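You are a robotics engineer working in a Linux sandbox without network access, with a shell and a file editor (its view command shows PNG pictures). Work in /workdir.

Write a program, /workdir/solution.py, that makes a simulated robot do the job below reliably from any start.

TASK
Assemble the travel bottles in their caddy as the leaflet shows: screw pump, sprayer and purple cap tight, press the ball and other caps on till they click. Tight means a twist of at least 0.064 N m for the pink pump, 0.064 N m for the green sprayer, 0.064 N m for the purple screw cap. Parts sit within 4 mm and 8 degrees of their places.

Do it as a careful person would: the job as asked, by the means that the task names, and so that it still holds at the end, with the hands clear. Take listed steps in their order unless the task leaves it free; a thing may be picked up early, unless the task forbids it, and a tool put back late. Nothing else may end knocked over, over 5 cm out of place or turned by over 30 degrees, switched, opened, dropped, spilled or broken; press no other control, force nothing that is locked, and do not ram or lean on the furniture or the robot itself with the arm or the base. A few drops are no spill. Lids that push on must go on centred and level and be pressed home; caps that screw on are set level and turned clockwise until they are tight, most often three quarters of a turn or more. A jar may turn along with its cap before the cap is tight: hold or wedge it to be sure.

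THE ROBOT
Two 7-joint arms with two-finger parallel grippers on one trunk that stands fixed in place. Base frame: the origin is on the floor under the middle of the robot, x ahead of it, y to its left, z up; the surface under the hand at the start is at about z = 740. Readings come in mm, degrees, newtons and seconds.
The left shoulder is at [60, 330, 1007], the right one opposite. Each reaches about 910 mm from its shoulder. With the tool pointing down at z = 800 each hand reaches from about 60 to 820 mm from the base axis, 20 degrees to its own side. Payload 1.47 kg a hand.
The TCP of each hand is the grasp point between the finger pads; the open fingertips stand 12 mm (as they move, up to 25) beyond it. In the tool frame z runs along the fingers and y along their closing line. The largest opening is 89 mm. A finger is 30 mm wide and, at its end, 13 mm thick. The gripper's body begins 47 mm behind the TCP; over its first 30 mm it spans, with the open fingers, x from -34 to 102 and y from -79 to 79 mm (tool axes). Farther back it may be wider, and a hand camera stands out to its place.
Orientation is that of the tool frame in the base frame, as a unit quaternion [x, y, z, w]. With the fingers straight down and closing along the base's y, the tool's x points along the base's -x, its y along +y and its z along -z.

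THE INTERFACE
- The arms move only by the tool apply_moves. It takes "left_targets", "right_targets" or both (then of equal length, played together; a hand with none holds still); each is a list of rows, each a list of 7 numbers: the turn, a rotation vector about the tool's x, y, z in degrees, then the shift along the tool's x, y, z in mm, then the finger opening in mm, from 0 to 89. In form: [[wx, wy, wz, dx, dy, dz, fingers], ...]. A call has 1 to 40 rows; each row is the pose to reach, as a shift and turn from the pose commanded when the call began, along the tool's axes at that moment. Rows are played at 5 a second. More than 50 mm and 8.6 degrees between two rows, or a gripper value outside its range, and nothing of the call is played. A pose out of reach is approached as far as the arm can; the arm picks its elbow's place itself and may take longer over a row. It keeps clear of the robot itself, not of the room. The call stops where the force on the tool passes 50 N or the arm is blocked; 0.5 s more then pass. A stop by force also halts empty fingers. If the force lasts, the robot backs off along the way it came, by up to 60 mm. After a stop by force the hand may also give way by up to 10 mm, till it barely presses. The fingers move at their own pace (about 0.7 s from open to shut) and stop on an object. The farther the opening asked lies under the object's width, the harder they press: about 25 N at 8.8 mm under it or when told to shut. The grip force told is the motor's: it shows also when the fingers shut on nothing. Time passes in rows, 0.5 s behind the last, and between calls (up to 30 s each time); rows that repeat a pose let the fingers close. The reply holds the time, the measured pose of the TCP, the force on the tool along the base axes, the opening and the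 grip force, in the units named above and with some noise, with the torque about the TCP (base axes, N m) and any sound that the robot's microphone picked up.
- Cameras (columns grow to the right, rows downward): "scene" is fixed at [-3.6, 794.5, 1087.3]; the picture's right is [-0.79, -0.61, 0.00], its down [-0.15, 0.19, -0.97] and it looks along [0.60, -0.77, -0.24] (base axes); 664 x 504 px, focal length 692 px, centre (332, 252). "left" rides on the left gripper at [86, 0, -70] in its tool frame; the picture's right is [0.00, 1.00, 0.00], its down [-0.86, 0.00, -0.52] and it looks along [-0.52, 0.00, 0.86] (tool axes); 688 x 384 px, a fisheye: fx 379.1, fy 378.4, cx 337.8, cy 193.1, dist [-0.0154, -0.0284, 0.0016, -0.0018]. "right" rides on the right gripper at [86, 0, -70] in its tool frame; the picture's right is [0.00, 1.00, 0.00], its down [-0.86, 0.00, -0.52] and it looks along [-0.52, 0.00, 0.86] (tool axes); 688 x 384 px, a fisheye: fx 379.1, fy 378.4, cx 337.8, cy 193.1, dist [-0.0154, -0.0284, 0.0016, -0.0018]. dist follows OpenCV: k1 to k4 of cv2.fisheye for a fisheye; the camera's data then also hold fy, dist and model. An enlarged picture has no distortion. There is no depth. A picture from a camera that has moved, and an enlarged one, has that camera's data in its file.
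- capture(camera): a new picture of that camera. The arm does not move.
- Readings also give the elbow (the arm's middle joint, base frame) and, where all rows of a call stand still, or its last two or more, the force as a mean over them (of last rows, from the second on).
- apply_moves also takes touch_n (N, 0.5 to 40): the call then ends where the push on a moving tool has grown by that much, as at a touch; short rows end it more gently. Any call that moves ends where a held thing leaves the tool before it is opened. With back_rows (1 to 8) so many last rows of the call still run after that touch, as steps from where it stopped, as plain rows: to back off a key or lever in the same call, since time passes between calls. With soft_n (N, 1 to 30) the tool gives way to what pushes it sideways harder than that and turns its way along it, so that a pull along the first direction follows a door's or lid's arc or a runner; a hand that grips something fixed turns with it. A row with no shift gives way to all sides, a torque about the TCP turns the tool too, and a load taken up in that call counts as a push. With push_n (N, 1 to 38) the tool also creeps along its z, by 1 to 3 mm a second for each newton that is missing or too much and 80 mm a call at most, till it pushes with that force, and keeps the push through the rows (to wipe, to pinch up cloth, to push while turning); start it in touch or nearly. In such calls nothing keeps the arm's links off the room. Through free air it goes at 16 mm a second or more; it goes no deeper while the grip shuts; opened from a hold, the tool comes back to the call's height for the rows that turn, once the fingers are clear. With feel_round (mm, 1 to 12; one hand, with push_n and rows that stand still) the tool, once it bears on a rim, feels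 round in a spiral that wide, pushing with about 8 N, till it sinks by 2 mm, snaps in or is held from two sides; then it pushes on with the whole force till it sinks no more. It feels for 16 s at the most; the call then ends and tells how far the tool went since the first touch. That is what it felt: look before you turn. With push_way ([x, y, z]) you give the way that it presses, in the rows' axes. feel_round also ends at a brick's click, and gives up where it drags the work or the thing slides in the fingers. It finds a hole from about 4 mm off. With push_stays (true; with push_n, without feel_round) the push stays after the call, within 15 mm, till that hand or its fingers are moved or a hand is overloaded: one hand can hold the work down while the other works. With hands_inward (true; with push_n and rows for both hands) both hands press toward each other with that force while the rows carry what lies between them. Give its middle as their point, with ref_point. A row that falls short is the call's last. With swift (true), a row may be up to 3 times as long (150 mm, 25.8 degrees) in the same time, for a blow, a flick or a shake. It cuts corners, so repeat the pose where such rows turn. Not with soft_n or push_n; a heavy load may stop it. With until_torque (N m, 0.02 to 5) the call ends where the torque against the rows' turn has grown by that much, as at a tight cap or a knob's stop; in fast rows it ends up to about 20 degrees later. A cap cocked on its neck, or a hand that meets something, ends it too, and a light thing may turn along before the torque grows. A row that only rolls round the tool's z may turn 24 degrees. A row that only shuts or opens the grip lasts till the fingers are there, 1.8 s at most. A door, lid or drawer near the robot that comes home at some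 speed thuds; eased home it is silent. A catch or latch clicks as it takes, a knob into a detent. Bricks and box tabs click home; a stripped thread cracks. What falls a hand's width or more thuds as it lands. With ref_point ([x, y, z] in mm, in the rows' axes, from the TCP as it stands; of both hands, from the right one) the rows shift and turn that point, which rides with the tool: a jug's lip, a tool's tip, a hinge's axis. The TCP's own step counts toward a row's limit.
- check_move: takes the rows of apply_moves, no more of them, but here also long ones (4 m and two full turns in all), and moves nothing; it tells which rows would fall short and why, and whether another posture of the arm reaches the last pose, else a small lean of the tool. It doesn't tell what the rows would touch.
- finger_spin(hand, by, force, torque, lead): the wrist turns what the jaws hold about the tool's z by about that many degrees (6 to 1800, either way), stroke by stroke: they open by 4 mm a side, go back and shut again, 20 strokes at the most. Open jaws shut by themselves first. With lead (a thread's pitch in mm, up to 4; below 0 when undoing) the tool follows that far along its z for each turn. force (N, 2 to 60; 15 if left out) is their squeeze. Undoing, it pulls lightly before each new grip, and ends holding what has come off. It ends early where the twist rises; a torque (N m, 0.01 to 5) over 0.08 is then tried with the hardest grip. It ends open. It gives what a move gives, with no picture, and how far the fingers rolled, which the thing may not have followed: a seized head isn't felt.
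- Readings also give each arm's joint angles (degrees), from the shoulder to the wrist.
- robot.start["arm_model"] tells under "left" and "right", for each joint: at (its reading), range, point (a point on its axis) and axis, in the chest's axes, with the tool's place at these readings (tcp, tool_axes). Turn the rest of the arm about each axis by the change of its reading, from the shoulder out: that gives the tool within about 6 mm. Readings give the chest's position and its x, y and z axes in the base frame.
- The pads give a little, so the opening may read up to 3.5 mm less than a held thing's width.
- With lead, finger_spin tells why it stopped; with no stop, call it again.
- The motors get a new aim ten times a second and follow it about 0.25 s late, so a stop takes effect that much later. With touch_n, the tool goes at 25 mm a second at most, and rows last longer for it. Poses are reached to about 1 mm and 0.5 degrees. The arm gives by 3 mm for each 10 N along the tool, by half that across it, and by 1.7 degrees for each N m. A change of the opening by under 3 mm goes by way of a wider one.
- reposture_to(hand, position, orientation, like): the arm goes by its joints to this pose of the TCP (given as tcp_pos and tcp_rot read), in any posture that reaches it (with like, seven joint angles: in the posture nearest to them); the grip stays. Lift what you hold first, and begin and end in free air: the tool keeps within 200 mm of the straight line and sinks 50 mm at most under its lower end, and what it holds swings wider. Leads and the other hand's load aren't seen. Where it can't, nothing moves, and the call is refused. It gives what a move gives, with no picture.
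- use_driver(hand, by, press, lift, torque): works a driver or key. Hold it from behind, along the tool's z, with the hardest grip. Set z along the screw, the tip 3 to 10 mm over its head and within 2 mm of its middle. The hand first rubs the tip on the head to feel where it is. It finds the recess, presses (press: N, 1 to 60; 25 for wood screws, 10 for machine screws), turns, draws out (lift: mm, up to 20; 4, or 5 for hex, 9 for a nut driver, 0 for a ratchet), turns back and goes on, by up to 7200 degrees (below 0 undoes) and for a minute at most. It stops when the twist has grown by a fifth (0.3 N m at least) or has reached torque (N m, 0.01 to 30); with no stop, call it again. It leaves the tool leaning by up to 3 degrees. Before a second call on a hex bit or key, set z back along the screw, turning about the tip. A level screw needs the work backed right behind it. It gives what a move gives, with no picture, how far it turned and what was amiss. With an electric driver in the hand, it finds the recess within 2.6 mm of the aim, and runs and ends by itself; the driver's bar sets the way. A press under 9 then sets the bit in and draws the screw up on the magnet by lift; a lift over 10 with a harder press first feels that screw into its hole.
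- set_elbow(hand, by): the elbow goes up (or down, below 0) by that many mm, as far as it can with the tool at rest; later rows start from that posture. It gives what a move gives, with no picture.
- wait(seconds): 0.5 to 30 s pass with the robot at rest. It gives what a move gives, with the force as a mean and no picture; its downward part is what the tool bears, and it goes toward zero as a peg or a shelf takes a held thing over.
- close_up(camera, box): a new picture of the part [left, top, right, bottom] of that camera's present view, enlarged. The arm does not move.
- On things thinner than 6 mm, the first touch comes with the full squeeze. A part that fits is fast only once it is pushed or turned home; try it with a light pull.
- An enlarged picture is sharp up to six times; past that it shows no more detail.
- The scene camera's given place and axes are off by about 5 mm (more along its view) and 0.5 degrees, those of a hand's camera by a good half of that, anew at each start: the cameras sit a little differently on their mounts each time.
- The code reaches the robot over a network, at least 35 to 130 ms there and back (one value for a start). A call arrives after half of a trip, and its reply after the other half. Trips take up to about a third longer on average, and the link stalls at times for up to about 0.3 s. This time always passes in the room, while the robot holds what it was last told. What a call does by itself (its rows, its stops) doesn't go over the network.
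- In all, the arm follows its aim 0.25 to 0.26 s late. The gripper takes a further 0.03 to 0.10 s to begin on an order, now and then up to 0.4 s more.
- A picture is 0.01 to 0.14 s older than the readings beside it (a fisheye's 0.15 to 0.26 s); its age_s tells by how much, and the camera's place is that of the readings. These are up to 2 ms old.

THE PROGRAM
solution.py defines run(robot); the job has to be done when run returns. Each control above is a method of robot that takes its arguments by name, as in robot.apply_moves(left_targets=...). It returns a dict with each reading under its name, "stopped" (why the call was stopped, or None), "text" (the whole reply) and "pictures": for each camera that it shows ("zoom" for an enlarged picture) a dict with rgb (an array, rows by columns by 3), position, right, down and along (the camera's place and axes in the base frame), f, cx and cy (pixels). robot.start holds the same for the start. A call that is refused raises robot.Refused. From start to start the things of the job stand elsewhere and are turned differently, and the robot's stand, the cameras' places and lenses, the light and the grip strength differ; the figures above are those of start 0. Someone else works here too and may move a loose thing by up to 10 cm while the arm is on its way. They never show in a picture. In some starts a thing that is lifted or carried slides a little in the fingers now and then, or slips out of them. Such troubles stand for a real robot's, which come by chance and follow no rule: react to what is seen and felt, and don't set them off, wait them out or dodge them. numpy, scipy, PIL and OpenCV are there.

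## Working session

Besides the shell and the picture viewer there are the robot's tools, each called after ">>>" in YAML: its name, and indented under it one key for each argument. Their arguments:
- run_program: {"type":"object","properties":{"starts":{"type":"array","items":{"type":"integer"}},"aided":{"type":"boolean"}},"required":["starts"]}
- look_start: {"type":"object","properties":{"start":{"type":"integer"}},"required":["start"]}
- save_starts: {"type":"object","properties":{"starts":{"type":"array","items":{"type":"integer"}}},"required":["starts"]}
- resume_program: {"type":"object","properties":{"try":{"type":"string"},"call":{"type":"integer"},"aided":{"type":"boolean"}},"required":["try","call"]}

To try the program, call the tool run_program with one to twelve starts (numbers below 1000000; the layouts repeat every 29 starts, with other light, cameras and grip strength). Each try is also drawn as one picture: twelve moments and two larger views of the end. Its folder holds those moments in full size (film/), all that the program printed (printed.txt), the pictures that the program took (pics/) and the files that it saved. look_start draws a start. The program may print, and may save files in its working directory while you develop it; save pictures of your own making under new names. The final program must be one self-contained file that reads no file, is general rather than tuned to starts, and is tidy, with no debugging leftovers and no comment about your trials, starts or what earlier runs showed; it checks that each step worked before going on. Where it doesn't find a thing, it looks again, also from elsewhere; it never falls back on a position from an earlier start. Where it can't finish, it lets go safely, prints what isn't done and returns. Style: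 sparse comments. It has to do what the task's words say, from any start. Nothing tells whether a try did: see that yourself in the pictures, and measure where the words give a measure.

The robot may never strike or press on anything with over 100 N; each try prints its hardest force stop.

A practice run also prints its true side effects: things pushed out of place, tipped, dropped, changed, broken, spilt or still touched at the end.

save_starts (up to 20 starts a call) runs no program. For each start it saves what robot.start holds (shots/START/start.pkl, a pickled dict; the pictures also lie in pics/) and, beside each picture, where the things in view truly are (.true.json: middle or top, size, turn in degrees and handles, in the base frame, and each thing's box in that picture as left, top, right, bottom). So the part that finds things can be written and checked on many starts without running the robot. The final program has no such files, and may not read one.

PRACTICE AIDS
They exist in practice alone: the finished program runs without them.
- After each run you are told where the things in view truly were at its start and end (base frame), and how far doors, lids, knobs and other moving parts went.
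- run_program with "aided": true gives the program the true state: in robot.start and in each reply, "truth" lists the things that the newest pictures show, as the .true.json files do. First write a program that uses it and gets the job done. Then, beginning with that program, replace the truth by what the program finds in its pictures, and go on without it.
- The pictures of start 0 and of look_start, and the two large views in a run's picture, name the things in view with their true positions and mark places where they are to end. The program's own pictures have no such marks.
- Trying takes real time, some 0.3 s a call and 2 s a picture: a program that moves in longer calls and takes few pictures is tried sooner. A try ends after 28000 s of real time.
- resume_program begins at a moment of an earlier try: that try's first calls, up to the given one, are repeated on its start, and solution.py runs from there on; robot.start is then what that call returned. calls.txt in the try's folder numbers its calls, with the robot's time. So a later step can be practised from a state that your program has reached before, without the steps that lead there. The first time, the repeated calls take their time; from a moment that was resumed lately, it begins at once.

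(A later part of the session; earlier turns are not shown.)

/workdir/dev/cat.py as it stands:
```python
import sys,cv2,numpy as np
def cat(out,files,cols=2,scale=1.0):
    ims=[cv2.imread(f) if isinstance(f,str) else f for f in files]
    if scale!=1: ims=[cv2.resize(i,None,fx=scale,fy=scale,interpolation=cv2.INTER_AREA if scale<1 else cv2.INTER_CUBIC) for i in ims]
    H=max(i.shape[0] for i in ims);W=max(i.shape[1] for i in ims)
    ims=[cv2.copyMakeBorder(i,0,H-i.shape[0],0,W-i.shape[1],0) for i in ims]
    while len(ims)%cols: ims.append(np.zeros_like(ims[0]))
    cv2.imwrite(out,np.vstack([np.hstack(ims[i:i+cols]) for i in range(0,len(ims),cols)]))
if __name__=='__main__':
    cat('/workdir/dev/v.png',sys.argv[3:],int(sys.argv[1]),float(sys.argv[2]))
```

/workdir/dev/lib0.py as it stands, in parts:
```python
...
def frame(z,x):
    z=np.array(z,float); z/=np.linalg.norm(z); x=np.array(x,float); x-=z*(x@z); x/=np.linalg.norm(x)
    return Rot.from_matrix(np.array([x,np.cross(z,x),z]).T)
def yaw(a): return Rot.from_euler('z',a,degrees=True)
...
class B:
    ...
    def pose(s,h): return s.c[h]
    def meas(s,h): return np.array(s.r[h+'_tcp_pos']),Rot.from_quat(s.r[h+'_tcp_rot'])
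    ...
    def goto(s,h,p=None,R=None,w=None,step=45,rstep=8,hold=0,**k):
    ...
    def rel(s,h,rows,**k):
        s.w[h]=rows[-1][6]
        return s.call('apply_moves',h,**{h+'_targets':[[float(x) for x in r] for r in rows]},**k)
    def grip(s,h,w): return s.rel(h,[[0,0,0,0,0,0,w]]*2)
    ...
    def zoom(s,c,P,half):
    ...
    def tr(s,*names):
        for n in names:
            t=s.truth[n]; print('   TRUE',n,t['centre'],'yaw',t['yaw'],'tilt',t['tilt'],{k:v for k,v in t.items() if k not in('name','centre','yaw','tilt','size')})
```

```bash
cd /workdir; d=$(ls -d runs/* | tail -1); grep -v "^zoom\|^right_\|^chest\|  err" $d/printed.txt | cut -c1-250; tail -3 $d/calls.txt; python3 dev/cat.py 3 0.6 $(ls $d/pics/*zoom.png | tail -3)
```

```text
time: 184.3
left_tcp_pos: [511.8, -58.3, 851.7]
left_tcp_rot: [0.794, -0.607, -0.006, -0.003]
left_contact_force: [0.0, -0.3, -0.6]
left_mean force: [-0.06, 0.13, 0.1]
left_ft_torque: [0.03, 0.0, 0.01]
left_width: 37.5
left_gripper_force: 0.0
left_joint angles: [12.2, 36.7, 36.1, 92.5, -24.5, 59.6, -19.1]
left_elbow: [258.2, 259.3, 1216.2]
apply l t=186.2 p=[511.6, -58.6, 851.3] F=[-0.4, 0.6, -0.5] T=[0.02, 0.0, -0.03] w=37.5 g=0.0 stop=None []
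apply l t=187.1 p=[510.0, -57.7, 853.6] F=[0.6, 0.6, 0.2] T=[-0.02, 0.01, -0.04] w=37.5 g=0.1 stop=None []
apply l t=188.5 p=[509.9, -57.7, 853.6] F=[0.0, 0.1, -0.5] T=[-0.04, 0.0, -0.02] w=25.4 g=26.8 stop=None []
apply l t=191.6 p=[511.5, -59.4, 853.0] F=[-1.1, 0.2, 9.6] T=[0.05, 0.03, -0.01] w=24.6 g=26.5 stop=None []
   >>> cap [819.0, 850.0] 1.0 bottle -136.0 rel 137.0 caddy [506.0, 2.0, 762.0] -84.0
apply l t=196.1 p=[511.5, -58.7, 852.4] F=[0.0, 1.2, 11.1] T=[0.06, 0.0, -0.02] w=24.6 g=27.2 stop=None []
   >>> cap [818.0, 850.0] -59.0 bottle -137.0 rel 78.0 caddy [506.0, 2.0, 762.0] -84.0
apply l t=200.4 p=[512.0, -58.7, 852.0] F=[0.5, 3.1, 10.4] T=[0.07, -0.01, -0.02] w=24.6 g=26.5 stop=None []
   >>> cap [818.0, 849.0] -119.0 bottle -138.0 rel 19.0 caddy [506.0, 1.0, 762.0] -84.0
apply l t=204.8 p=[512.7, -58.3, 851.4] F=[1.3, -0.1, 8.7] T=[0.0, -0.02, 0.0] w=24.6 g=27.3 stop=None []
   >>> cap [818.0, 849.0] -179.0 bottle -140.0 rel 321.0 caddy [506.0, 1.0, 762.0] -84.0
apply l t=205.9 p=[511.9, -57.9, 851.7] F=[1.0, -1.1, 3.8] T=[-0.09, -0.13, -0.01] w=24.6 g=27.1 stop=None []
apply l t=207.6 p=[511.8, -57.8, 851.8] F=[0.5, 0.1, -0.5] T=[-0.01, 0.02, 0.0] w=36.9 g=0.0 stop=None []
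apply l t=210.0 p=[511.1, -57.2, 849.5] F=[-0.1, 0.0, -0.2] T=[-0.05, 0.0, 0.0] w=36.9 g=0.0 stop=None []
apply l t=210.8 p=[508.3, -55.5, 847.7] F=[-0.2, -0.2, -0.1] T=[0.0, 0.01, 0.02] w=36.9 g=0.1 stop=None []
apply l t=212.2 p=[508.8, -56.0, 848.5] F=[1.3, -0.2, 0.2] T=[-0.07, -0.03, -0.04] w=24.6 g=26.9 stop=None []
apply l t=215.2 p=[510.1, -58.3, 847.7] F=[-4.1, 3.4, 19.2] T=[0.19, 0.14, -0.01] w=24.6 g=27.2 stop=None []
   >>> cap [817.0, 849.0] -175.0 bottle -135.0 rel 320.0 caddy [503.0, 2.0, 762.0] -85.0
apply l t=219.6 p=[510.7, -58.9, 847.1] F=[-3.2, 2.2, 18.7] T=[0.12, 0.05, 0.0] w=24.6 g=26.8 stop=None []
   >>> cap [817.0, 848.0] 125.0 bottle -137.0 rel 262.0 caddy [504.0, 2.0, 762.0] -85.0
apply l t=224.0 p=[511.0, -59.7, 846.7] F=[-0.6, -0.1, 18.7] T=[-0.14, 0.0, 0.01] w=24.6 g=26.6 stop=None []
   >>> cap [816.0, 848.0] 65.0 bottle -138.0 rel 203.0 caddy [505.0, 1.0, 762.0] -85.0
apply l t=227.8 p=[510.7, -59.5, 846.6] F=[-0.4, 0.3, 2.7] T=[0.07, 0.07, 0.06] w=24.6 g=26.5 stop=stopped in row 14 (left hand): the torque grew by the amount asked; the commanded pose is now the measured one []
   >>> cap [816.0, 848.0] 12.0 bottle -140.0 rel 152.0 caddy [505.0, 1.0, 762.0] -85.0
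time: 227.8
left_tcp_pos: [510.7, -59.5, 846.6]
left_tcp_rot: [-0.406, 0.914, 0.002, 0.001]
left_contact_force: [-0.4, 0.3, 2.7]
left_ft_torque: [0.07, 0.07, 0.06]
left_width: 24.6
left_gripper_force: 26.5
left_joint angles: [8.9, 38.3, 40.3, 93.3, -28.1, 59.0, -74.0]
left_elbow: [265.5, 265.8, 1212.5]
left joints allow a turn about the tool's z of: [110.0, -270.0]
stopped in row 14 (left hand): the torque grew by the amount asked; the commanded pose is now the measured one
apply l t=228.9 p=[511.2, -60.2, 856.5] F=[-0.1, 0.2, -0.7] T=[0.01, 0.0, 0.0] w=24.6 g=26.8 stop=None []
apply l t=230.2 p=[511.3, -60.1, 856.5] F=[1.3, -0.2, 0.4] T=[-0.01, 0.0, -0.02] w=36.7 g=0.0 stop=None []
apply l t=232.5 p=[511.1, -59.2, 855.8] F=[-0.6, 0.6, -0.7] T=[0.02, -0.02, 0.0] w=36.7 g=0.1 stop=None []
apply l t=233.4 p=[511.2, -56.8, 852.2] F=[0.3, 0.5, 0.4] T=[0.03, 0.0, 0.02] w=36.7 g=0.0 stop=None []
apply l t=234.7 p=[511.2, -56.8, 852.2] F=[-0.2, -0.8, 0.6] T=[-0.01, -0.05, 0.04] w=24.7 g=27.1 stop=None []
apply l t=237.7 p=[513.7, -59.0, 838.1] F=[-6.5, 5.8, 28.8] T=[0.38, 0.45, 0.0] w=24.7 g=26.9 stop=None []
   >>> cap [816.0, 847.0] 11.0 bottle -140.0 rel 151.0 caddy [506.0, 0.0, 762.0] -85.0
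apply l t=238.7 p=[514.0, -59.1, 838.6] F=[-1.4, 1.5, 1.4] T=[0.07, 0.08, 0.03] w=24.7 g=26.5 stop=stopped in row 2 (left hand): the torque grew by the amount asked; the commanded pose is now the measured one []
   >>> cap [816.0, 848.0] 11.0 bottle -139.0 rel 150.0 caddy [506.0, 0.0, 762.0] -85.0
time: 238.7
left_tcp_pos: [514.0, -59.1, 838.6]
left_tcp_rot: [0.934, 0.358, 0.002, -0.001]
left_contact_force: [-1.4, 1.5, 1.4]
left_ft_torque: [0.07, 0.08, 0.03]
left_width: 24.7
left_gripper_force: 26.5
left_joint angles: [34.2, 32.5, 7.8, 94.3, -5.4, 53.6, 85.9]
left_elbow: [219.8, 210.1, 1226.7]
left joints allow a turn about the tool's z of: [290.0, -120.0]
stopped in row 2 (left hand): the torque grew by the amount asked; the commanded pose is now the measured one
apply l t=239.9 p=[514.4, -60.2, 851.9] F=[-0.2, 0.2, -0.6] T=[0.01, 0.04, 0.0] w=24.7 g=27.0 stop=None []
apply l t=241.1 p=[514.5, -60.2, 852.0] F=[-0.5, 0.6, 0.7] T=[-0.01, 0.02, -0.04] w=37.7 g=0.0 stop=None []
apply l t=241.9 p=[513.7, -60.7, 852.6] F=[-0.3, 0.3, 0.2] T=[0.02, 0.01, -0.01] w=37.7 g=0.0 stop=None []
apply l t=242.8 p=[510.8, -57.5, 851.7] F=[0.2, -0.7, -0.7] T=[-0.01, -0.03, 0.01] w=37.7 g=0.1 stop=None []
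apply l t=244.0 p=[511.0, -57.5, 852.1] F=[1.0, -0.2, 0.5] T=[0.0, -0.01, -0.02] w=24.9 g=26.9 stop=None []
apply l t=247.0 p=[514.0, -60.8, 838.1] F=[-5.6, 5.4, 29.7] T=[0.28, 0.5, 0.05] w=24.9 g=26.5 stop=None []
   >>> cap [816.0, 847.0] 4.0 bottle -145.0 rel 149.0 caddy [507.0, -1.0, 762.0] -85.0
apply l t=248.1 p=[514.6, -60.5, 838.1] F=[-2.0, 1.5, 2.4] T=[0.1, 0.1, -0.02] w=24.9 g=27.1 stop=stopped in row 2 (left hand): the torque grew by the amount asked; the commanded pose is now the measured one []
   >>> cap [816.0, 848.0] 3.0 bottle -144.0 rel 147.0 caddy [507.0, -1.0, 762.0] -84.0
time: 248.1
left_tcp_pos: [514.6, -60.5, 838.1]
left_tcp_rot: [0.886, 0.464, 0.001, 0.004]
left_contact_force: [-2.0, 1.5, 2.4]
left_ft_torque: [0.1, 0.1, -0.02]
left_width: 24.9
left_gripper_force: 27.1
left_joint angles: [36.2, 32.2, 5.3, 94.6, -3.5, 52.8, 98.1]
left_elbow: [219.2, 207.6, 1224.4]
left joints allow a turn about the tool's z of: [300.0, -110.0]
stopped in row 2 (left hand): the torque grew by the amount asked; the commanded pose is now the measured one
apply l t=249.2 p=[514.3, -61.2, 852.5] F=[0.0, -0.2, 0.3] T=[0.01, -0.05, 0.0] w=24.9 g=26.6 stop=None []
apply l t=250.4 p=[514.4, -61.1, 852.6] F=[-0.7, 0.4, -0.9] T=[-0.02, 0.0, -0.02] w=37.3 g=0.0 stop=None []
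142 248.2 s close_up
143 249.2 s apply_moves
144 250.4 s apply_moves
```

```bash
cd /workdir; cat > solution.py <<'E'
import sys; sys.path.insert(0,'/workdir/dev')
from lib0 import *
def run(robot):
    b=B(robot); T=b.truth; h='left'; b.w[h]=37
    Q=np.array([515,-62,835.])
    def see():
        b.zoom('scene',Q-[0,0,20],55); c,o,d=[T[n] for n in('purple screw cap','purple travel bottle','white bottle caddy')]
        print('   >>> cap',c['foot_top_z'],c['yaw'],'bottle',o['yaw'],'rel',(c['yaw']-o['yaw'])%360,'caddy',d['centre'],d['yaw'])
    b.goto(h,[514.5,-61.5,851]); b.grip(h,0)
    for push,tq in ((5,.07),(8,.07),(8,.1),(11,.1),(14,.1),(14,.13),(18,.13),(18,.17),(18,.22)):
        b.rel(h,[[0]*7]*8,push_n=push)
        r=b.rel(h,[[0,0,3*k,0,0,0,0] for k in range(1,9)],push_n=push,until_torque=tq); print('   ## push',push,tq,bool(r['stopped'])); see()
E
```

```text
(no output)
```

>>> resume_program:
  try: "010_start4"
  call: 144
  aided: true

```text
start 4: the program ran to its end; ended at 292 s after 30 calls; force stops 0; side effects: lid purple is still touched; picture: runs/011_start4/film.png
truly, at the start (base frame, mm): white bottle caddy middle [508.0, 2.0, 762.0], turned -85.0 degrees; pink travel bottle middle [562.0, 248.0, 786.0], turned 48.0 degrees; green travel bottle middle [647.0, 289.0, 786.0], turned -43.0 degrees; purple travel bottle middle [695.0, 196.0, 778.0], turned 27.0 degrees; pink pump middle [388.0, 119.0, 761.0], turned -175.0 degrees; pink bottle cap middle [637.0, 135.0, 762.0], turned 126.0 degrees; green sprayer middle [425.0, 38.0, 761.0], turned -129.0 degrees; green bottle cap middle [381.0, -94.0, 761.0], turned -118.0 degrees; white roller ball middle [597.0, -17.0, 769.0], turned -92.0 degrees; purple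 screw cap middle [418.0, -32.0, 763.0], turned 164.0 degrees; wooden pump rack middle [595.0, -92.0, 780.0], turned -92.0 degrees; blue felt board middle [515.0, 71.0, 744.0], turned -92.0 degrees
truly, at the end (base frame, mm): white bottle caddy middle [517.0, -10.0, 762.0], turned -83.0 degrees; pink travel bottle middle [510.0, 49.0, 790.0], turned 51.0 degrees; green travel bottle middle [517.0, -10.0, 790.0], turned -39.0 degrees; purple travel bottle middle [525.0, -70.0, 791.0], turned 159.0 degrees; pink pump middle [392.0, 120.0, 762.0], turned -177.0 degrees; pink bottle cap middle [638.0, 134.0, 762.0], turned 126.0 degrees; green sprayer middle [421.0, 37.0, 766.0], turned -124.0 degrees; green bottle cap middle [382.0, -95.0, 761.0], turned -118.0 degrees; purple screw cap middle [526.0, -71.0, 832.0], turned -64.0 degrees; wooden pump rack middle [595.0, -92.0, 780.0], turned -91.0 degrees; blue felt board middle [516.0, 71.0, 744.0], turned -92.0 degrees; folded lilac t-shirt middle [569.0, -434.0, 769.0], turned -89.0 degrees; folded lilac t-shirt middle [586.0, -429.0, 749.0], turned -91.0 degrees; travel bottle leaflet middle [867.0, 54.0, 873.0], turned -80.0 degrees
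rel 140.0 caddy [511.0, -5.0, 762.0] -84.0
apply l t=274.8 p=[519.1, -66.8, 850.2] F=[-3.6, 3.7, 12.1] T=[0.3, 0.18, 0.01] w=24.8 g=27.4 stop=None []
      err [ 1.4 -0.9 -0.4] [ 0.2 -0.2  0.1] j7 68.1
apply l t=277.5 p=[520.2, -66.2, 849.7] F=[-0.1, 0.9, 1.2] T=[0.03, 0.03, -0.02] w=24.8 g=26.6 stop=stopped in row 7 (left hand): the torque grew by the amount asked; the commanded pose is now the measured one []
      err [1.  0.6 3.2] [-0.2 -0.2  9.2] j7 54.4
   ## push 14 0.13 True
zoom scene [338, 291, 420, 372] 6.22 times; it has an f, cx and cy of its own
   >>> cap [816.0, 848.0] -40.0 bottle -177.0 rel 137.0 caddy [512.0, -6.0, 762.0] -83.0
apply l t=279.9 p=[522.4, -67.8, 848.7] F=[-3.6, 4.9, 16.4] T=[0.3, 0.05, 0.01] w=24.9 g=26.5 stop=None []
      err [ 2.2 -1.6 -1. ] [ 0.2 -0.6  0. ] j7 54.8
apply l t=282.3 p=[522.4, -67.9, 843.6] F=[-0.9, 0.5, 1.1] T=[-0.02, 0.03, -0.03] w=24.1 g=27.3 stop=stopped in row 8 (left hand): the torque grew by the amount asked; the commanded pose is now the measured one []
      err [-0.2 -0.1 -0.2] [-0.5 -0.1  7.2] j7 39.2
   ## push 18 0.13 True
zoom scene [338, 291, 420, 372] 6.22 times; it has an f, cx and cy of its own
   >>> cap [816.0, 848.0] -44.0 bottle 179.0 rel 137.0 caddy [513.0, -8.0, 762.0] -83.0
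apply l t=284.7 p=[524.2, -69.0, 843.2] F=[-5.6, 4.4, 16.2] T=[0.21, 0.19, 0.03] w=24.1 g=26.9 stop=None []
      err [ 1.8 -1.1 -0.4] [-0.  -0.2  0. ] j7 39.3
apply l t=285.9 p=[524.5, -69.1, 843.4] F=[-0.5, 0.0, 1.9] T=[0.03, 0.06, 0.0] w=24.1 g=26.9 stop=stopped in row 3 (left hand): the torque grew by the amount asked; the commanded pose is now the measured one []
      err [ 0.1 -0.1  5.1] [-0.8  0.1 19.4] j7 35.0
   ## push 18 0.17 True
zoom scene [338, 291, 420, 372] 6.22 times; it has an f, cx and cy of its own
   >>> cap [816.0, 848.0] -47.0 bottle 176.0 rel 137.0 caddy [514.0, -9.0, 762.0] -83.0
apply l t=288.3 p=[525.9, -70.4, 842.9] F=[-5.2, 4.4, 16.2] T=[0.18, 0.19, 0.02] w=24.1 g=27.1 stop=None []
      err [ 1.4 -1.3 -0.5] [-0.2 -0.3 -0. ] j7 35.1
apply l t=291.7 p=[526.6, -71.9, 842.8] F=[-0.5, 1.3, 1.7] T=[-0.01, 0.05, -0.03] w=24.9 g=26.6 stop=stopped in row 8 (left hand): the torque grew by the amount asked; the commanded pose is now the measured one []
      err [ 0.5 -1.5  4.8] [-0.4 -0.1  4.5] j7 17.2
   ## push 18 0.22 True
zoom scene [338, 291, 420, 372] 6.22 times; it has an f, cx and cy of its own
   >>> cap [816.0, 848.0] -64.0 bottle 159.0 rel 137.0 caddy [517.0, -10.0, 762.0] -83.0
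```

```bash
cd /workdir; d=$(ls -d runs/* | tail -1); grep -v "^zoom\|^right_\|^chest\|  err" $d/printed.txt | cut -c1-150 | head -24; tail -1 $d/calls.txt
```

```text
apply l t=250.9 p=[514.7, -61.4, 851.5] F=[0.1, -0.3, -0.6] T=[-0.01, 0.02, 0.02] w=36.7 g=0.1 stop=None []
apply l t=252.2 p=[514.7, -61.4, 851.5] F=[0.5, -0.3, 0.4] T=[0.01, -0.02, 0.02] w=24.7 g=27.3 stop=None []
apply l t=254.4 p=[515.1, -62.2, 851.0] F=[0.3, -0.1, 5.5] T=[0.09, 0.0, 0.01] w=24.7 g=27.1 stop=None []
apply l t=255.9 p=[514.6, -62.2, 851.2] F=[0.1, -0.7, 0.9] T=[0.0, -0.04, -0.02] w=24.7 g=27.1 stop=stopped in row 3 (left hand): the torque grew by t
   ## push 5 0.07 True
   >>> cap [816.0, 848.0] 2.0 bottle -145.0 rel 147.0 caddy [509.0, -4.0, 762.0] -84.0
apply l t=258.4 p=[515.1, -63.3, 850.7] F=[-1.3, 0.1, 7.3] T=[0.15, 0.09, 0.0] w=24.7 g=26.6 stop=None []
apply l t=259.4 p=[515.0, -63.3, 851.0] F=[-0.8, 0.7, -0.6] T=[0.07, 0.04, -0.01] w=24.7 g=27.0 stop=stopped in row 2 (left hand): the torque grew by 
   ## push 8 0.07 True
   >>> cap [816.0, 848.0] 1.0 bottle -146.0 rel 147.0 caddy [510.0, -4.0, 762.0] -84.0
apply l t=261.7 p=[515.9, -63.9, 850.6] F=[-1.8, 0.5, 7.0] T=[0.14, 0.13, 0.01] w=24.7 g=26.5 stop=None []
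apply l t=265.6 p=[515.6, -64.5, 850.5] F=[-2.0, 1.1, 8.9] T=[0.12, 0.1, -0.02] w=24.7 g=26.7 stop=None []
   ## push 8 0.1 False
   >>> cap [816.0, 847.0] -23.0 bottle -168.0 rel 145.0 caddy [510.0, -4.0, 762.0] -84.0
apply l t=267.9 p=[516.5, -64.9, 850.5] F=[-1.9, 2.0, 12.3] T=[0.24, 0.16, 0.02] w=24.7 g=26.9 stop=None []
apply l t=268.9 p=[516.1, -64.8, 850.7] F=[-0.2, 0.5, 0.7] T=[0.04, 0.01, 0.01] w=24.7 g=26.7 stop=stopped in row 2 (left hand): the torque grew by th
   ## push 11 0.1 True
   >>> cap [816.0, 847.0] -25.0 bottle -167.0 rel 142.0 caddy [510.0, -4.0, 762.0] -84.0
apply l t=271.3 p=[517.8, -65.6, 850.3] F=[-3.6, 4.6, 12.9] T=[0.31, 0.16, 0.04] w=25.3 g=26.3 stop=None []
apply l t=272.4 p=[517.7, -65.9, 850.6] F=[0.1, 1.2, 1.7] T=[0.07, 0.04, 0.02] w=24.8 g=26.8 stop=stopped in row 3 (left hand): the torque grew by the
   ## push 14 0.1 True
   >>> cap [816.0, 848.0] -27.0 bottle -167.0 rel 140.0 caddy [511.0, -5.0, 762.0] -84.0
apply l t=274.8 p=[519.1, -66.8, 850.2] F=[-3.6, 3.7, 12.1] T=[0.3, 0.18, 0.01] w=24.8 g=27.4 stop=None []
apply l t=277.5 p=[520.2, -66.2, 849.7] F=[-0.1, 0.9, 1.2] T=[0.03, 0.03, -0.02] w=24.8 g=26.6 stop=stopped in row 7 (left hand): the torque grew by t
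174 291.9 s close_up
```

```bash
cd /workdir; cat > solution.py <<'E'
import sys,time; sys.path.insert(0,'/workdir/dev')
from lib0 import *
def run(robot):
    b=B(robot); T=b.truth; h='left'; ez=np.array([0,0,1.])
    b.zoom('scene',[450,70,790],130); b.tr('pink pump','pink travel bottle')
    t=T['pink pump']; a=np.radians(t['yaw']); U=np.array([np.sin(a),-np.cos(a),0]); Cc=np.array(t['centre'])+14.2*U; Cc[2]=760.6
    Q=np.array(T['pink travel bottle']['centre'])
    def see(z=835,hf=50):
        b.zoom('scene',[*Q[:2],z],hf); c,o,d=[T[n] for n in('pink pump','pink travel bottle','white bottle caddy')]
        print('   >>> pump',c['centre'],c['tilt'],'bottle',o['centre'],o['tilt'],o['yaw'],'rel',(c['yaw']-o['yaw'])%360,'caddy',d['centre'],d['yaw'])
    R=frame(-U-ez,ez-U); loc=np.array([-4.5,0,20])
    P=Cc-R.apply(loc)
    b.goto(h,[400,200,920],yaw(60)*D,w=42)
    b.goto(h,P-R.apply([0,0,60])+[0,0,20],R); b.goto(h,P-R.apply([0,0,25])); b.goto(h,P,step=5,touch_n=4); b.grip(h,0)
    b.zoom('scene',Cc,45)
    b.goto(h,[430,150,960]); b.zoom('left',b.pose(h)[0]+R.apply(loc),70)
    R2=frame([-1,0,-1],[1,0,-1])
    def at(z): return np.array([*Q[:2],z])-R2.apply(loc)
    p0,R0=b.pose(h); t0=time.time()
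    print(robot.check_move(left_targets=[[*(R0.inv()*R2).as_rotvec(degrees=True).tolist(),*R0.inv().apply(at(z)-p0).tolist(),0] for z in(920,830)])['text'],time.time()-t0)
    b.goto(h,at(920),R2); b.goto(h,at(893)); see(850,60); b.zoom('left',[*Q[:2],850],70)
    b.goto(h,at(850),step=5,touch_n=3); b.goto(h,at(833),step=3,touch_n=3); see()
    b.grip(h,42); see()
    b.goto(h,b.pose(h)[0]-R2.apply([0,0,60])); b.goto(h,[*Q[:2],920],yaw(170)*D); see(); b.zoom('left',[*Q[:2],840],50)
    zc=T['pink pump']['centre'][2]+14.2
    b.goto(h,[*Q[:2],zc-6+24.85],step=15); b.grip(h,0); see()
    b.rel(h,[[0]*7]*8,push_n=8); see()
    for s in range(5):
        j=b.r[h+'_joint angles'][6]; fw=min(j+160,280); n=int(fw/12)+1
        r=b.rel(h,[[0,0,fw*k/n,0,0,0,0] for k in range(1,n+1)],push_n=13,until_torque=0.09); see()
        if r['stopped']: break
        b.grip(h,36); m=b.meas(h)[0]
        b.rel(h,[[0,0,-280*k/13,0,0,0,36] for k in range(1,14)]); b.goto(h,m); b.grip(h,0); b.rel(h,[[0]*7]*6,push_n=13)
    b.grip(h,40); b.goto(h,[*b.meas(h)[0][:2],930]); see()
    Q=np.array(T['pink travel bottle']['centre'])
    P=np.array(T['pink bottle cap']['centre'])
    b.goto(h,[*P[:2],900],w=45); b.goto(h,[*P[:2],782]); b.grip(h,0); b.goto(h,[*P[:2],930])
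    b.goto(h,[*Q[:2],930]); b.goto(h,[*Q[:2],900]); b.zoom('left',[*Q[:2],860],50); b.goto(h,[*Q[:2],860],step=3,touch_n=2); see(); b.tr('pink bottle cap')
    for i in range(8): b.rel(h,[[0,0,0,0,0,2,0]]*3)
    see(); b.tr('pink bottle cap')
    b.grip(h,40); b.goto(h,[*b.meas(h)[0][:2],930]); see(); b.tr('pink bottle cap')
E
```

```text
(no output)
```

>>> resume_program:
  try: "006_start4"
  call: 54
  aided: true

```text
start 4: the program ran to its end; ended at 130 s after 55 calls; force stops 0; side effects: none; picture: runs/012_start4/film.png
truly, at the start (base frame, mm): white bottle caddy middle [508.0, 2.0, 762.0], turned -85.0 degrees; pink travel bottle middle [562.0, 248.0, 786.0], turned 48.0 degrees; green travel bottle middle [647.0, 289.0, 786.0], turned -43.0 degrees; purple travel bottle middle [695.0, 196.0, 778.0], turned 27.0 degrees; pink pump middle [388.0, 119.0, 761.0], turned -175.0 degrees; pink bottle cap middle [637.0, 135.0, 762.0], turned 126.0 degrees; green sprayer middle [425.0, 38.0, 761.0], turned -129.0 degrees; green bottle cap middle [381.0, -94.0, 761.0], turned -118.0 degrees; white roller ball middle [597.0, -17.0, 769.0], turned -92.0 degrees; purple screw cap middle [418.0, -32.0, 763.0], turned 164.0 degrees; wooden pump rack middle [595.0, -92.0, 780.0], turned -92.0 degrees; blue felt board middle [515.0, 71.0, 744.0], turned -92.0 degrees
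truly, at the end (base frame, mm): white bottle caddy middle [510.0, 0.0, 762.0], turned -86.0 degrees; pink travel bottle middle [506.0, 60.0, 790.0], turned 63.0 degrees; green travel bottle middle [509.0, 1.0, 790.0], turned -41.0 degrees; purple travel bottle middle [514.0, -59.0, 790.0], turned 25.0 degrees; pink pump middle [506.0, 60.0, 816.0], turned -59.0 degrees; pink bottle cap middle [506.0, 60.0, 853.0], turned 128.0 degrees; green sprayer middle [420.0, 38.0, 766.0], turned -124.0 degrees; green bottle cap middle [381.0, -94.0, 761.0], turned -118.0 degrees; white roller ball middle [597.0, -17.0, 769.0], turned -92.0 degrees; purple screw cap middle [418.0, -32.0, 763.0], turned 164.0 degrees; blue felt board middle [515.0, 71.0, 744.0], turned -92.0 degrees; wooden pump rack middle [595.0, -92.0, 780.0], turned -92.0 degrees; folded lilac t-shirt middle [569.0, -434.0, 769.0], turned -89.0 degrees; folded lilac t-shirt middle [586.0, -429.0, 749.0], turned -91.0 degrees; travel bottle leaflet middle [867.0, 54.0, 873.0], turned -80.0 degrees
ow l []
      err [ 0.6  0.6 14. ] [-0.   0.  -0.1] j7 11.2
zoom scene [311, 249, 377, 315] 7.64 times; it has an f, cx and cy of its own
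   >>> pump [505.0, 60.0, 817.0] 1 bottle [505.0, 60.0, 790.0] 1 63.0 rel 238.0 caddy [509.0, 0.0, 762.0] -86.0
   TRUE pink bottle cap [505.0, 61.0, 859.0] yaw 128.0 tilt 0 {'foot_top_z': [845.0, 873.0]}
apply l t=118.6 p=[506.8, 60.8, 872.9] F=[-0.3, -1.8, -0.2] T=[-0.02, 0.0, 0.02] w=24.2 g=27.2 stop=None []
      err [0.2 0.2 0.9] [-0.  -0.1 -0. ] j7 11.2
apply l t=119.8 p=[506.7, 60.8, 871.9] F=[-0.6, 0.8, -0.1] T=[-0.01, -0.03, -0.03] w=24.2 g=26.7 stop=None []
      err [0.1 0.2 1.9] [0. 0. 0.] j7 11.2
apply l t=121.1 p=[506.9, 60.6, 869.8] F=[-0.2, -1.0, 0.2] T=[0.05, 0.02, 0.01] w=24.2 g=26.5 stop=None []
      err [ 0.3 -0.   1.8] [-0.  -0.1 -0. ] j7 11.2
apply l t=122.3 p=[506.6, 60.7, 868.9] F=[0.4, 0.0, 2.6] T=[-0.04, -0.05, 0.0] w=24.2 g=26.8 stop=None []
      err [0.  0.1 2.9] [-0.2 -0.2 -0. ] j7 11.2
apply l t=123.5 p=[507.1, 60.2, 868.7] F=[0.2, -0.1, 4.8] T=[0.01, 0.03, 0.03] w=24.2 g=26.8 stop=None []
      err [ 0.5 -0.4  4.7] [-0.2 -0.2 -0. ] j7 11.2
apply l t=124.7 p=[506.9, 59.8, 868.6] F=[-0.5, 0.6, 5.5] T=[-0.01, 0.03, 0.02] w=24.2 g=26.7 stop=None []
      err [ 0.3 -0.8  6.6] [-0.2 -0.3 -0. ] j7 11.3
apply l t=126.0 p=[507.6, 60.0, 868.4] F=[-0.3, 0.3, 9.3] T=[0.01, 0.04, 0.0] w=24.2 g=27.2 stop=None []
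      err [ 1.  -0.6  8.4] [-0.2 -0.3 -0. ] j7 11.2
apply l t=127.2 p=[507.4, 59.3, 867.7] F=[-1.7, 0.4, 12.0] T=[0.01, 0.09, -0.03] w=24.2 g=26.5 stop=None ['heard: snap']
      err [ 0.8 -1.3  9.7] [-0.2 -0.3 -0. ] j7 11.2
zoom scene [311, 249, 377, 315] 7.64 times; it has an f, cx and cy of its own
   >>> pump [506.0, 60.0, 816.0] 0 bottle [506.0, 60.0, 790.0] 0 63.0 rel 238.0 caddy [510.0, 0.0, 762.0] -86.0
   TRUE pink bottle cap [506.0, 60.0, 853.0] yaw 128.0 tilt 0 {'foot_top_z': [839.0, 867.0]}
apply l t=128.9 p=[507.3, 59.4, 867.6] F=[0.4, 0.3, 0.0] T=[-0.01, -0.02, 0.01] w=39.6 g=0.0 stop=None []
      err [ 0.7 -1.2  9.6] [-0.2 -0.3 -0. ] j7 11.3
apply l t=130.0 p=[506.6, 59.5, 933.0] F=[-0.4, -0.8, -0.2] T=[-0.01, -0.03, -0.01] w=39.6 g=0.0 stop=None []
      err [-0.7  0.1  3. ] [-0.1  0.   0. ] j7 11.6
zoom scene [311, 249, 377, 315] 7.64 times; it has an f, cx and cy of its own
   >>> pump [506.0, 60.0, 816.0] 0 bottle [506.0, 60.0, 790.0] 0 63.0 rel 238.0 caddy [510.0, 0.0, 762.0] -86.0
   TRUE pink bottle cap [506.0, 60.0, 853.0] yaw 128.0 tilt 0 {'foot_top_z': [839.0, 867.0]}
```

```bash
cd /workdir; d=$(ls -d runs/* | tail -1); grep -v "^zoom\|^right_\|^chest\|  err" $d/printed.txt | sed -e 's/stopped in row/row/; s/(left hand): the force on the tool changed by as much as was asked; the commanded pose now li/touch/; s/stop=None//; s/ T=\[[^]]*\]//; s/apply l //' | cut -c1-170; tail -1 $d/calls.txt; python3 dev/cat.py 5 0.55 $(ls $d/pics/*zoom.png | tail -n +2)
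```

```text
   TRUE pink pump [391.0, 120.0, 762.0] yaw -176.0 tilt 94 {'foot_top_z': [743.0, 780.0]}
   TRUE pink travel bottle [499.0, 63.0, 790.0] yaw 50.0 tilt 0 {'foot_top_z': [752.0, 828.0]}
t=72.0 p=[399.2, 198.9, 921.6] F=[0.0, -0.3, -0.6] w=42.2 g=0.0  []
t=74.0 p=[385.5, 187.0, 843.4] F=[0.8, -0.5, 0.4] w=42.2 g=0.1  []
t=75.1 p=[388.2, 164.1, 797.7] F=[0.4, -1.0, 0.5] w=42.2 g=0.0  []
t=76.9 p=[388.9, 144.6, 780.2] F=[-0.2, -1.0, -0.6] w=42.2 g=0.2  []
t=78.1 p=[389.1, 144.7, 780.3] F=[-0.9, 0.0, 0.3] w=24.8 g=26.8  []
t=80.0 p=[431.3, 150.7, 961.9] F=[0.0, -0.8, -0.8] w=24.8 g=27.4  []
every row is in reach 0.31693339347839355
t=84.1 p=[516.6, 62.2, 932.6] F=[0.3, 0.5, 0.0] w=24.8 g=26.7  []
t=85.1 p=[515.3, 60.8, 905.4] F=[-0.6, -0.8, -0.6] w=24.8 g=27.3  []
   >>> pump [496.0, 61.0, 881.0] 4 bottle [499.0, 63.0, 790.0] 0 50.0 rel 234.0 caddy [506.0, 4.0, 762.0] -84.0
t=87.9 p=[516.1, 62.7, 862.5] F=[1.3, -0.7, 0.0] w=24.8 g=26.3  []
t=89.7 p=[516.7, 62.3, 846.2] F=[0.5, 0.1, -0.5] w=24.8 g=26.8  []
   >>> pump [498.0, 62.0, 822.0] 4 bottle [499.0, 63.0, 790.0] 0 50.0 rel 234.0 caddy [506.0, 4.0, 762.0] -84.0
t=91.0 p=[516.5, 62.4, 846.1] F=[0.1, 0.6, 0.4] w=41.5 g=0.2  []
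   >>> pump [499.0, 63.0, 816.0] 0 bottle [499.0, 63.0, 790.0] 0 50.0 rel 238.0 caddy [506.0, 4.0, 762.0] -84.0
t=92.3 p=[534.0, 63.2, 863.8] F=[-0.1, 0.7, -1.1] w=41.5 g=0.0  ['left hand out of reach, approached as far as the arm can: row 1 (row 1: the arm is stretched; short by 6
t=94.3 p=[472.6, 63.5, 896.5] F=[0.5, 0.3, 0.0] w=41.5 g=0.0  []
   >>> pump [499.0, 63.0, 816.0] 0 bottle [499.0, 63.0, 790.0] 0 50.0 rel 238.0 caddy [506.0, 4.0, 762.0] -84.0
t=96.5 p=[472.2, 62.9, 826.9] F=[0.2, 0.1, -0.4] w=41.5 g=0.1  []
t=97.9 p=[472.0, 62.9, 826.9] F=[-0.6, -0.6, -0.4] w=0.0 g=13.9  []
   >>> pump [505.0, 62.0, 817.0] 3 bottle [503.0, 62.0, 791.0] 3 60.0 rel 238.0 caddy [507.0, 1.0, 762.0] -85.0
t=100.3 p=[471.4, 62.8, 800.9] F=[0.1, 0.9, -0.5] w=0.0 g=14.4  []
   >>> pump [504.0, 61.0, 817.0] 1 bottle [504.0, 61.0, 790.0] 1 61.0 rel 238.0 caddy [508.0, 1.0, 762.0] -85.0
t=101.5 p=[472.3, 63.4, 800.3] F=[0.4, -0.5, -0.9] w=0.0 g=14.3 stop=row 3 (left hand): the torque grew by the amount asked; the commanded pose is now the measured one []
   >>> pump [506.0, 60.0, 816.0] 0 bottle [506.0, 60.0, 790.0] 0 63.0 rel 238.0 caddy [509.0, 0.0, 762.0] -86.0
t=103.0 p=[472.7, 63.7, 800.2] F=[0.5, -0.1, -0.4] w=40.4 g=0.1  []
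t=104.3 p=[470.6, 63.8, 929.5] F=[-0.2, 0.4, 0.4] w=40.4 g=0.1  []
   >>> pump [506.0, 60.0, 816.0] 0 bottle [506.0, 60.0, 790.0] 0 63.0 rel 238.0 caddy [509.0, 0.0, 762.0] -86.0
t=106.2 p=[638.6, 136.3, 898.3] F=[-1.6, 0.7, 0.1] w=44.8 g=0.1  []
t=107.6 p=[638.1, 134.6, 780.1] F=[-0.5, 0.4, -0.2] w=44.8 g=0.0  []
t=109.0 p=[638.3, 134.3, 780.5] F=[0.9, -0.1, 0.6] w=24.2 g=26.8  []
t=111.2 p=[637.6, 134.4, 926.3] F=[0.4, -0.9, -0.4] w=24.2 g=26.9  []
t=112.8 p=[506.5, 58.2, 928.1] F=[0.3, -0.3, -0.8] w=24.2 g=26.8  []
t=113.6 p=[504.9, 59.8, 899.1] F=[0.0, 0.5, 1.2] w=24.2 g=26.8  []
t=116.5 p=[506.6, 60.6, 874.0] F=[0.2, -0.4, 0.5] w=24.2 g=27.0 stop=row 10 (left hand): the force on the tool changed by as much as was asked; the commanded pose now l [
   >>> pump [505.0, 60.0, 817.0] 1 bottle [505.0, 60.0, 790.0] 1 63.0 rel 238.0 caddy [509.0, 0.0, 762.0] -86.0
   TRUE pink bottle cap [505.0, 61.0, 859.0] yaw 128.0 tilt 0 {'foot_top_z': [845.0, 873.0]}
t=118.6 p=[506.8, 60.8, 872.9] F=[-0.3, -1.8, -0.2] w=24.2 g=27.2  []
t=119.8 p=[506.7, 60.8, 871.9] F=[-0.6, 0.8, -0.1] w=24.2 g=26.7  []
t=121.1 p=[506.9, 60.6, 869.8] F=[-0.2, -1.0, 0.2] w=24.2 g=26.5  []
t=122.3 p=[506.6, 60.7, 868.9] F=[0.4, 0.0, 2.6] w=24.2 g=26.8  []
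t=123.5 p=[507.1, 60.2, 868.7] F=[0.2, -0.1, 4.8] w=24.2 g=26.8  []
t=124.7 p=[506.9, 59.8, 868.6] F=[-0.5, 0.6, 5.5] w=24.2 g=26.7  []
t=126.0 p=[507.6, 60.0, 868.4] F=[-0.3, 0.3, 9.3] w=24.2 g=27.2  []
t=127.2 p=[507.4, 59.3, 867.7] F=[-1.7, 0.4, 12.0] w=24.2 g=26.5  ['heard: snap']
   >>> pump [506.0, 60.0, 816.0] 0 bottle [506.0, 60.0, 790.0] 0 63.0 rel 238.0 caddy [510.0, 0.0, 762.0] -86.0
   TRUE pink bottle cap [506.0, 60.0, 853.0] yaw 128.0 tilt 0 {'foot_top_z': [839.0, 867.0]}
t=128.9 p=[507.3, 59.4, 867.6] F=[0.4, 0.3, 0.0] w=39.6 g=0.0  []
t=130.0 p=[506.6, 59.5, 933.0] F=[-0.4, -0.8, -0.2] w=39.6 g=0.0  []
   >>> pump [506.0, 60.0, 816.0] 0 bottle [506.0, 60.0, 790.0] 0 63.0 rel 238.0 caddy [510.0, 0.0, 762.0] -86.0
   TRUE pink bottle cap [506.0, 60.0, 853.0] yaw 128.0 tilt 0 {'foot_top_z': [839.0, 867.0]}
109 130.1 s close_up
```

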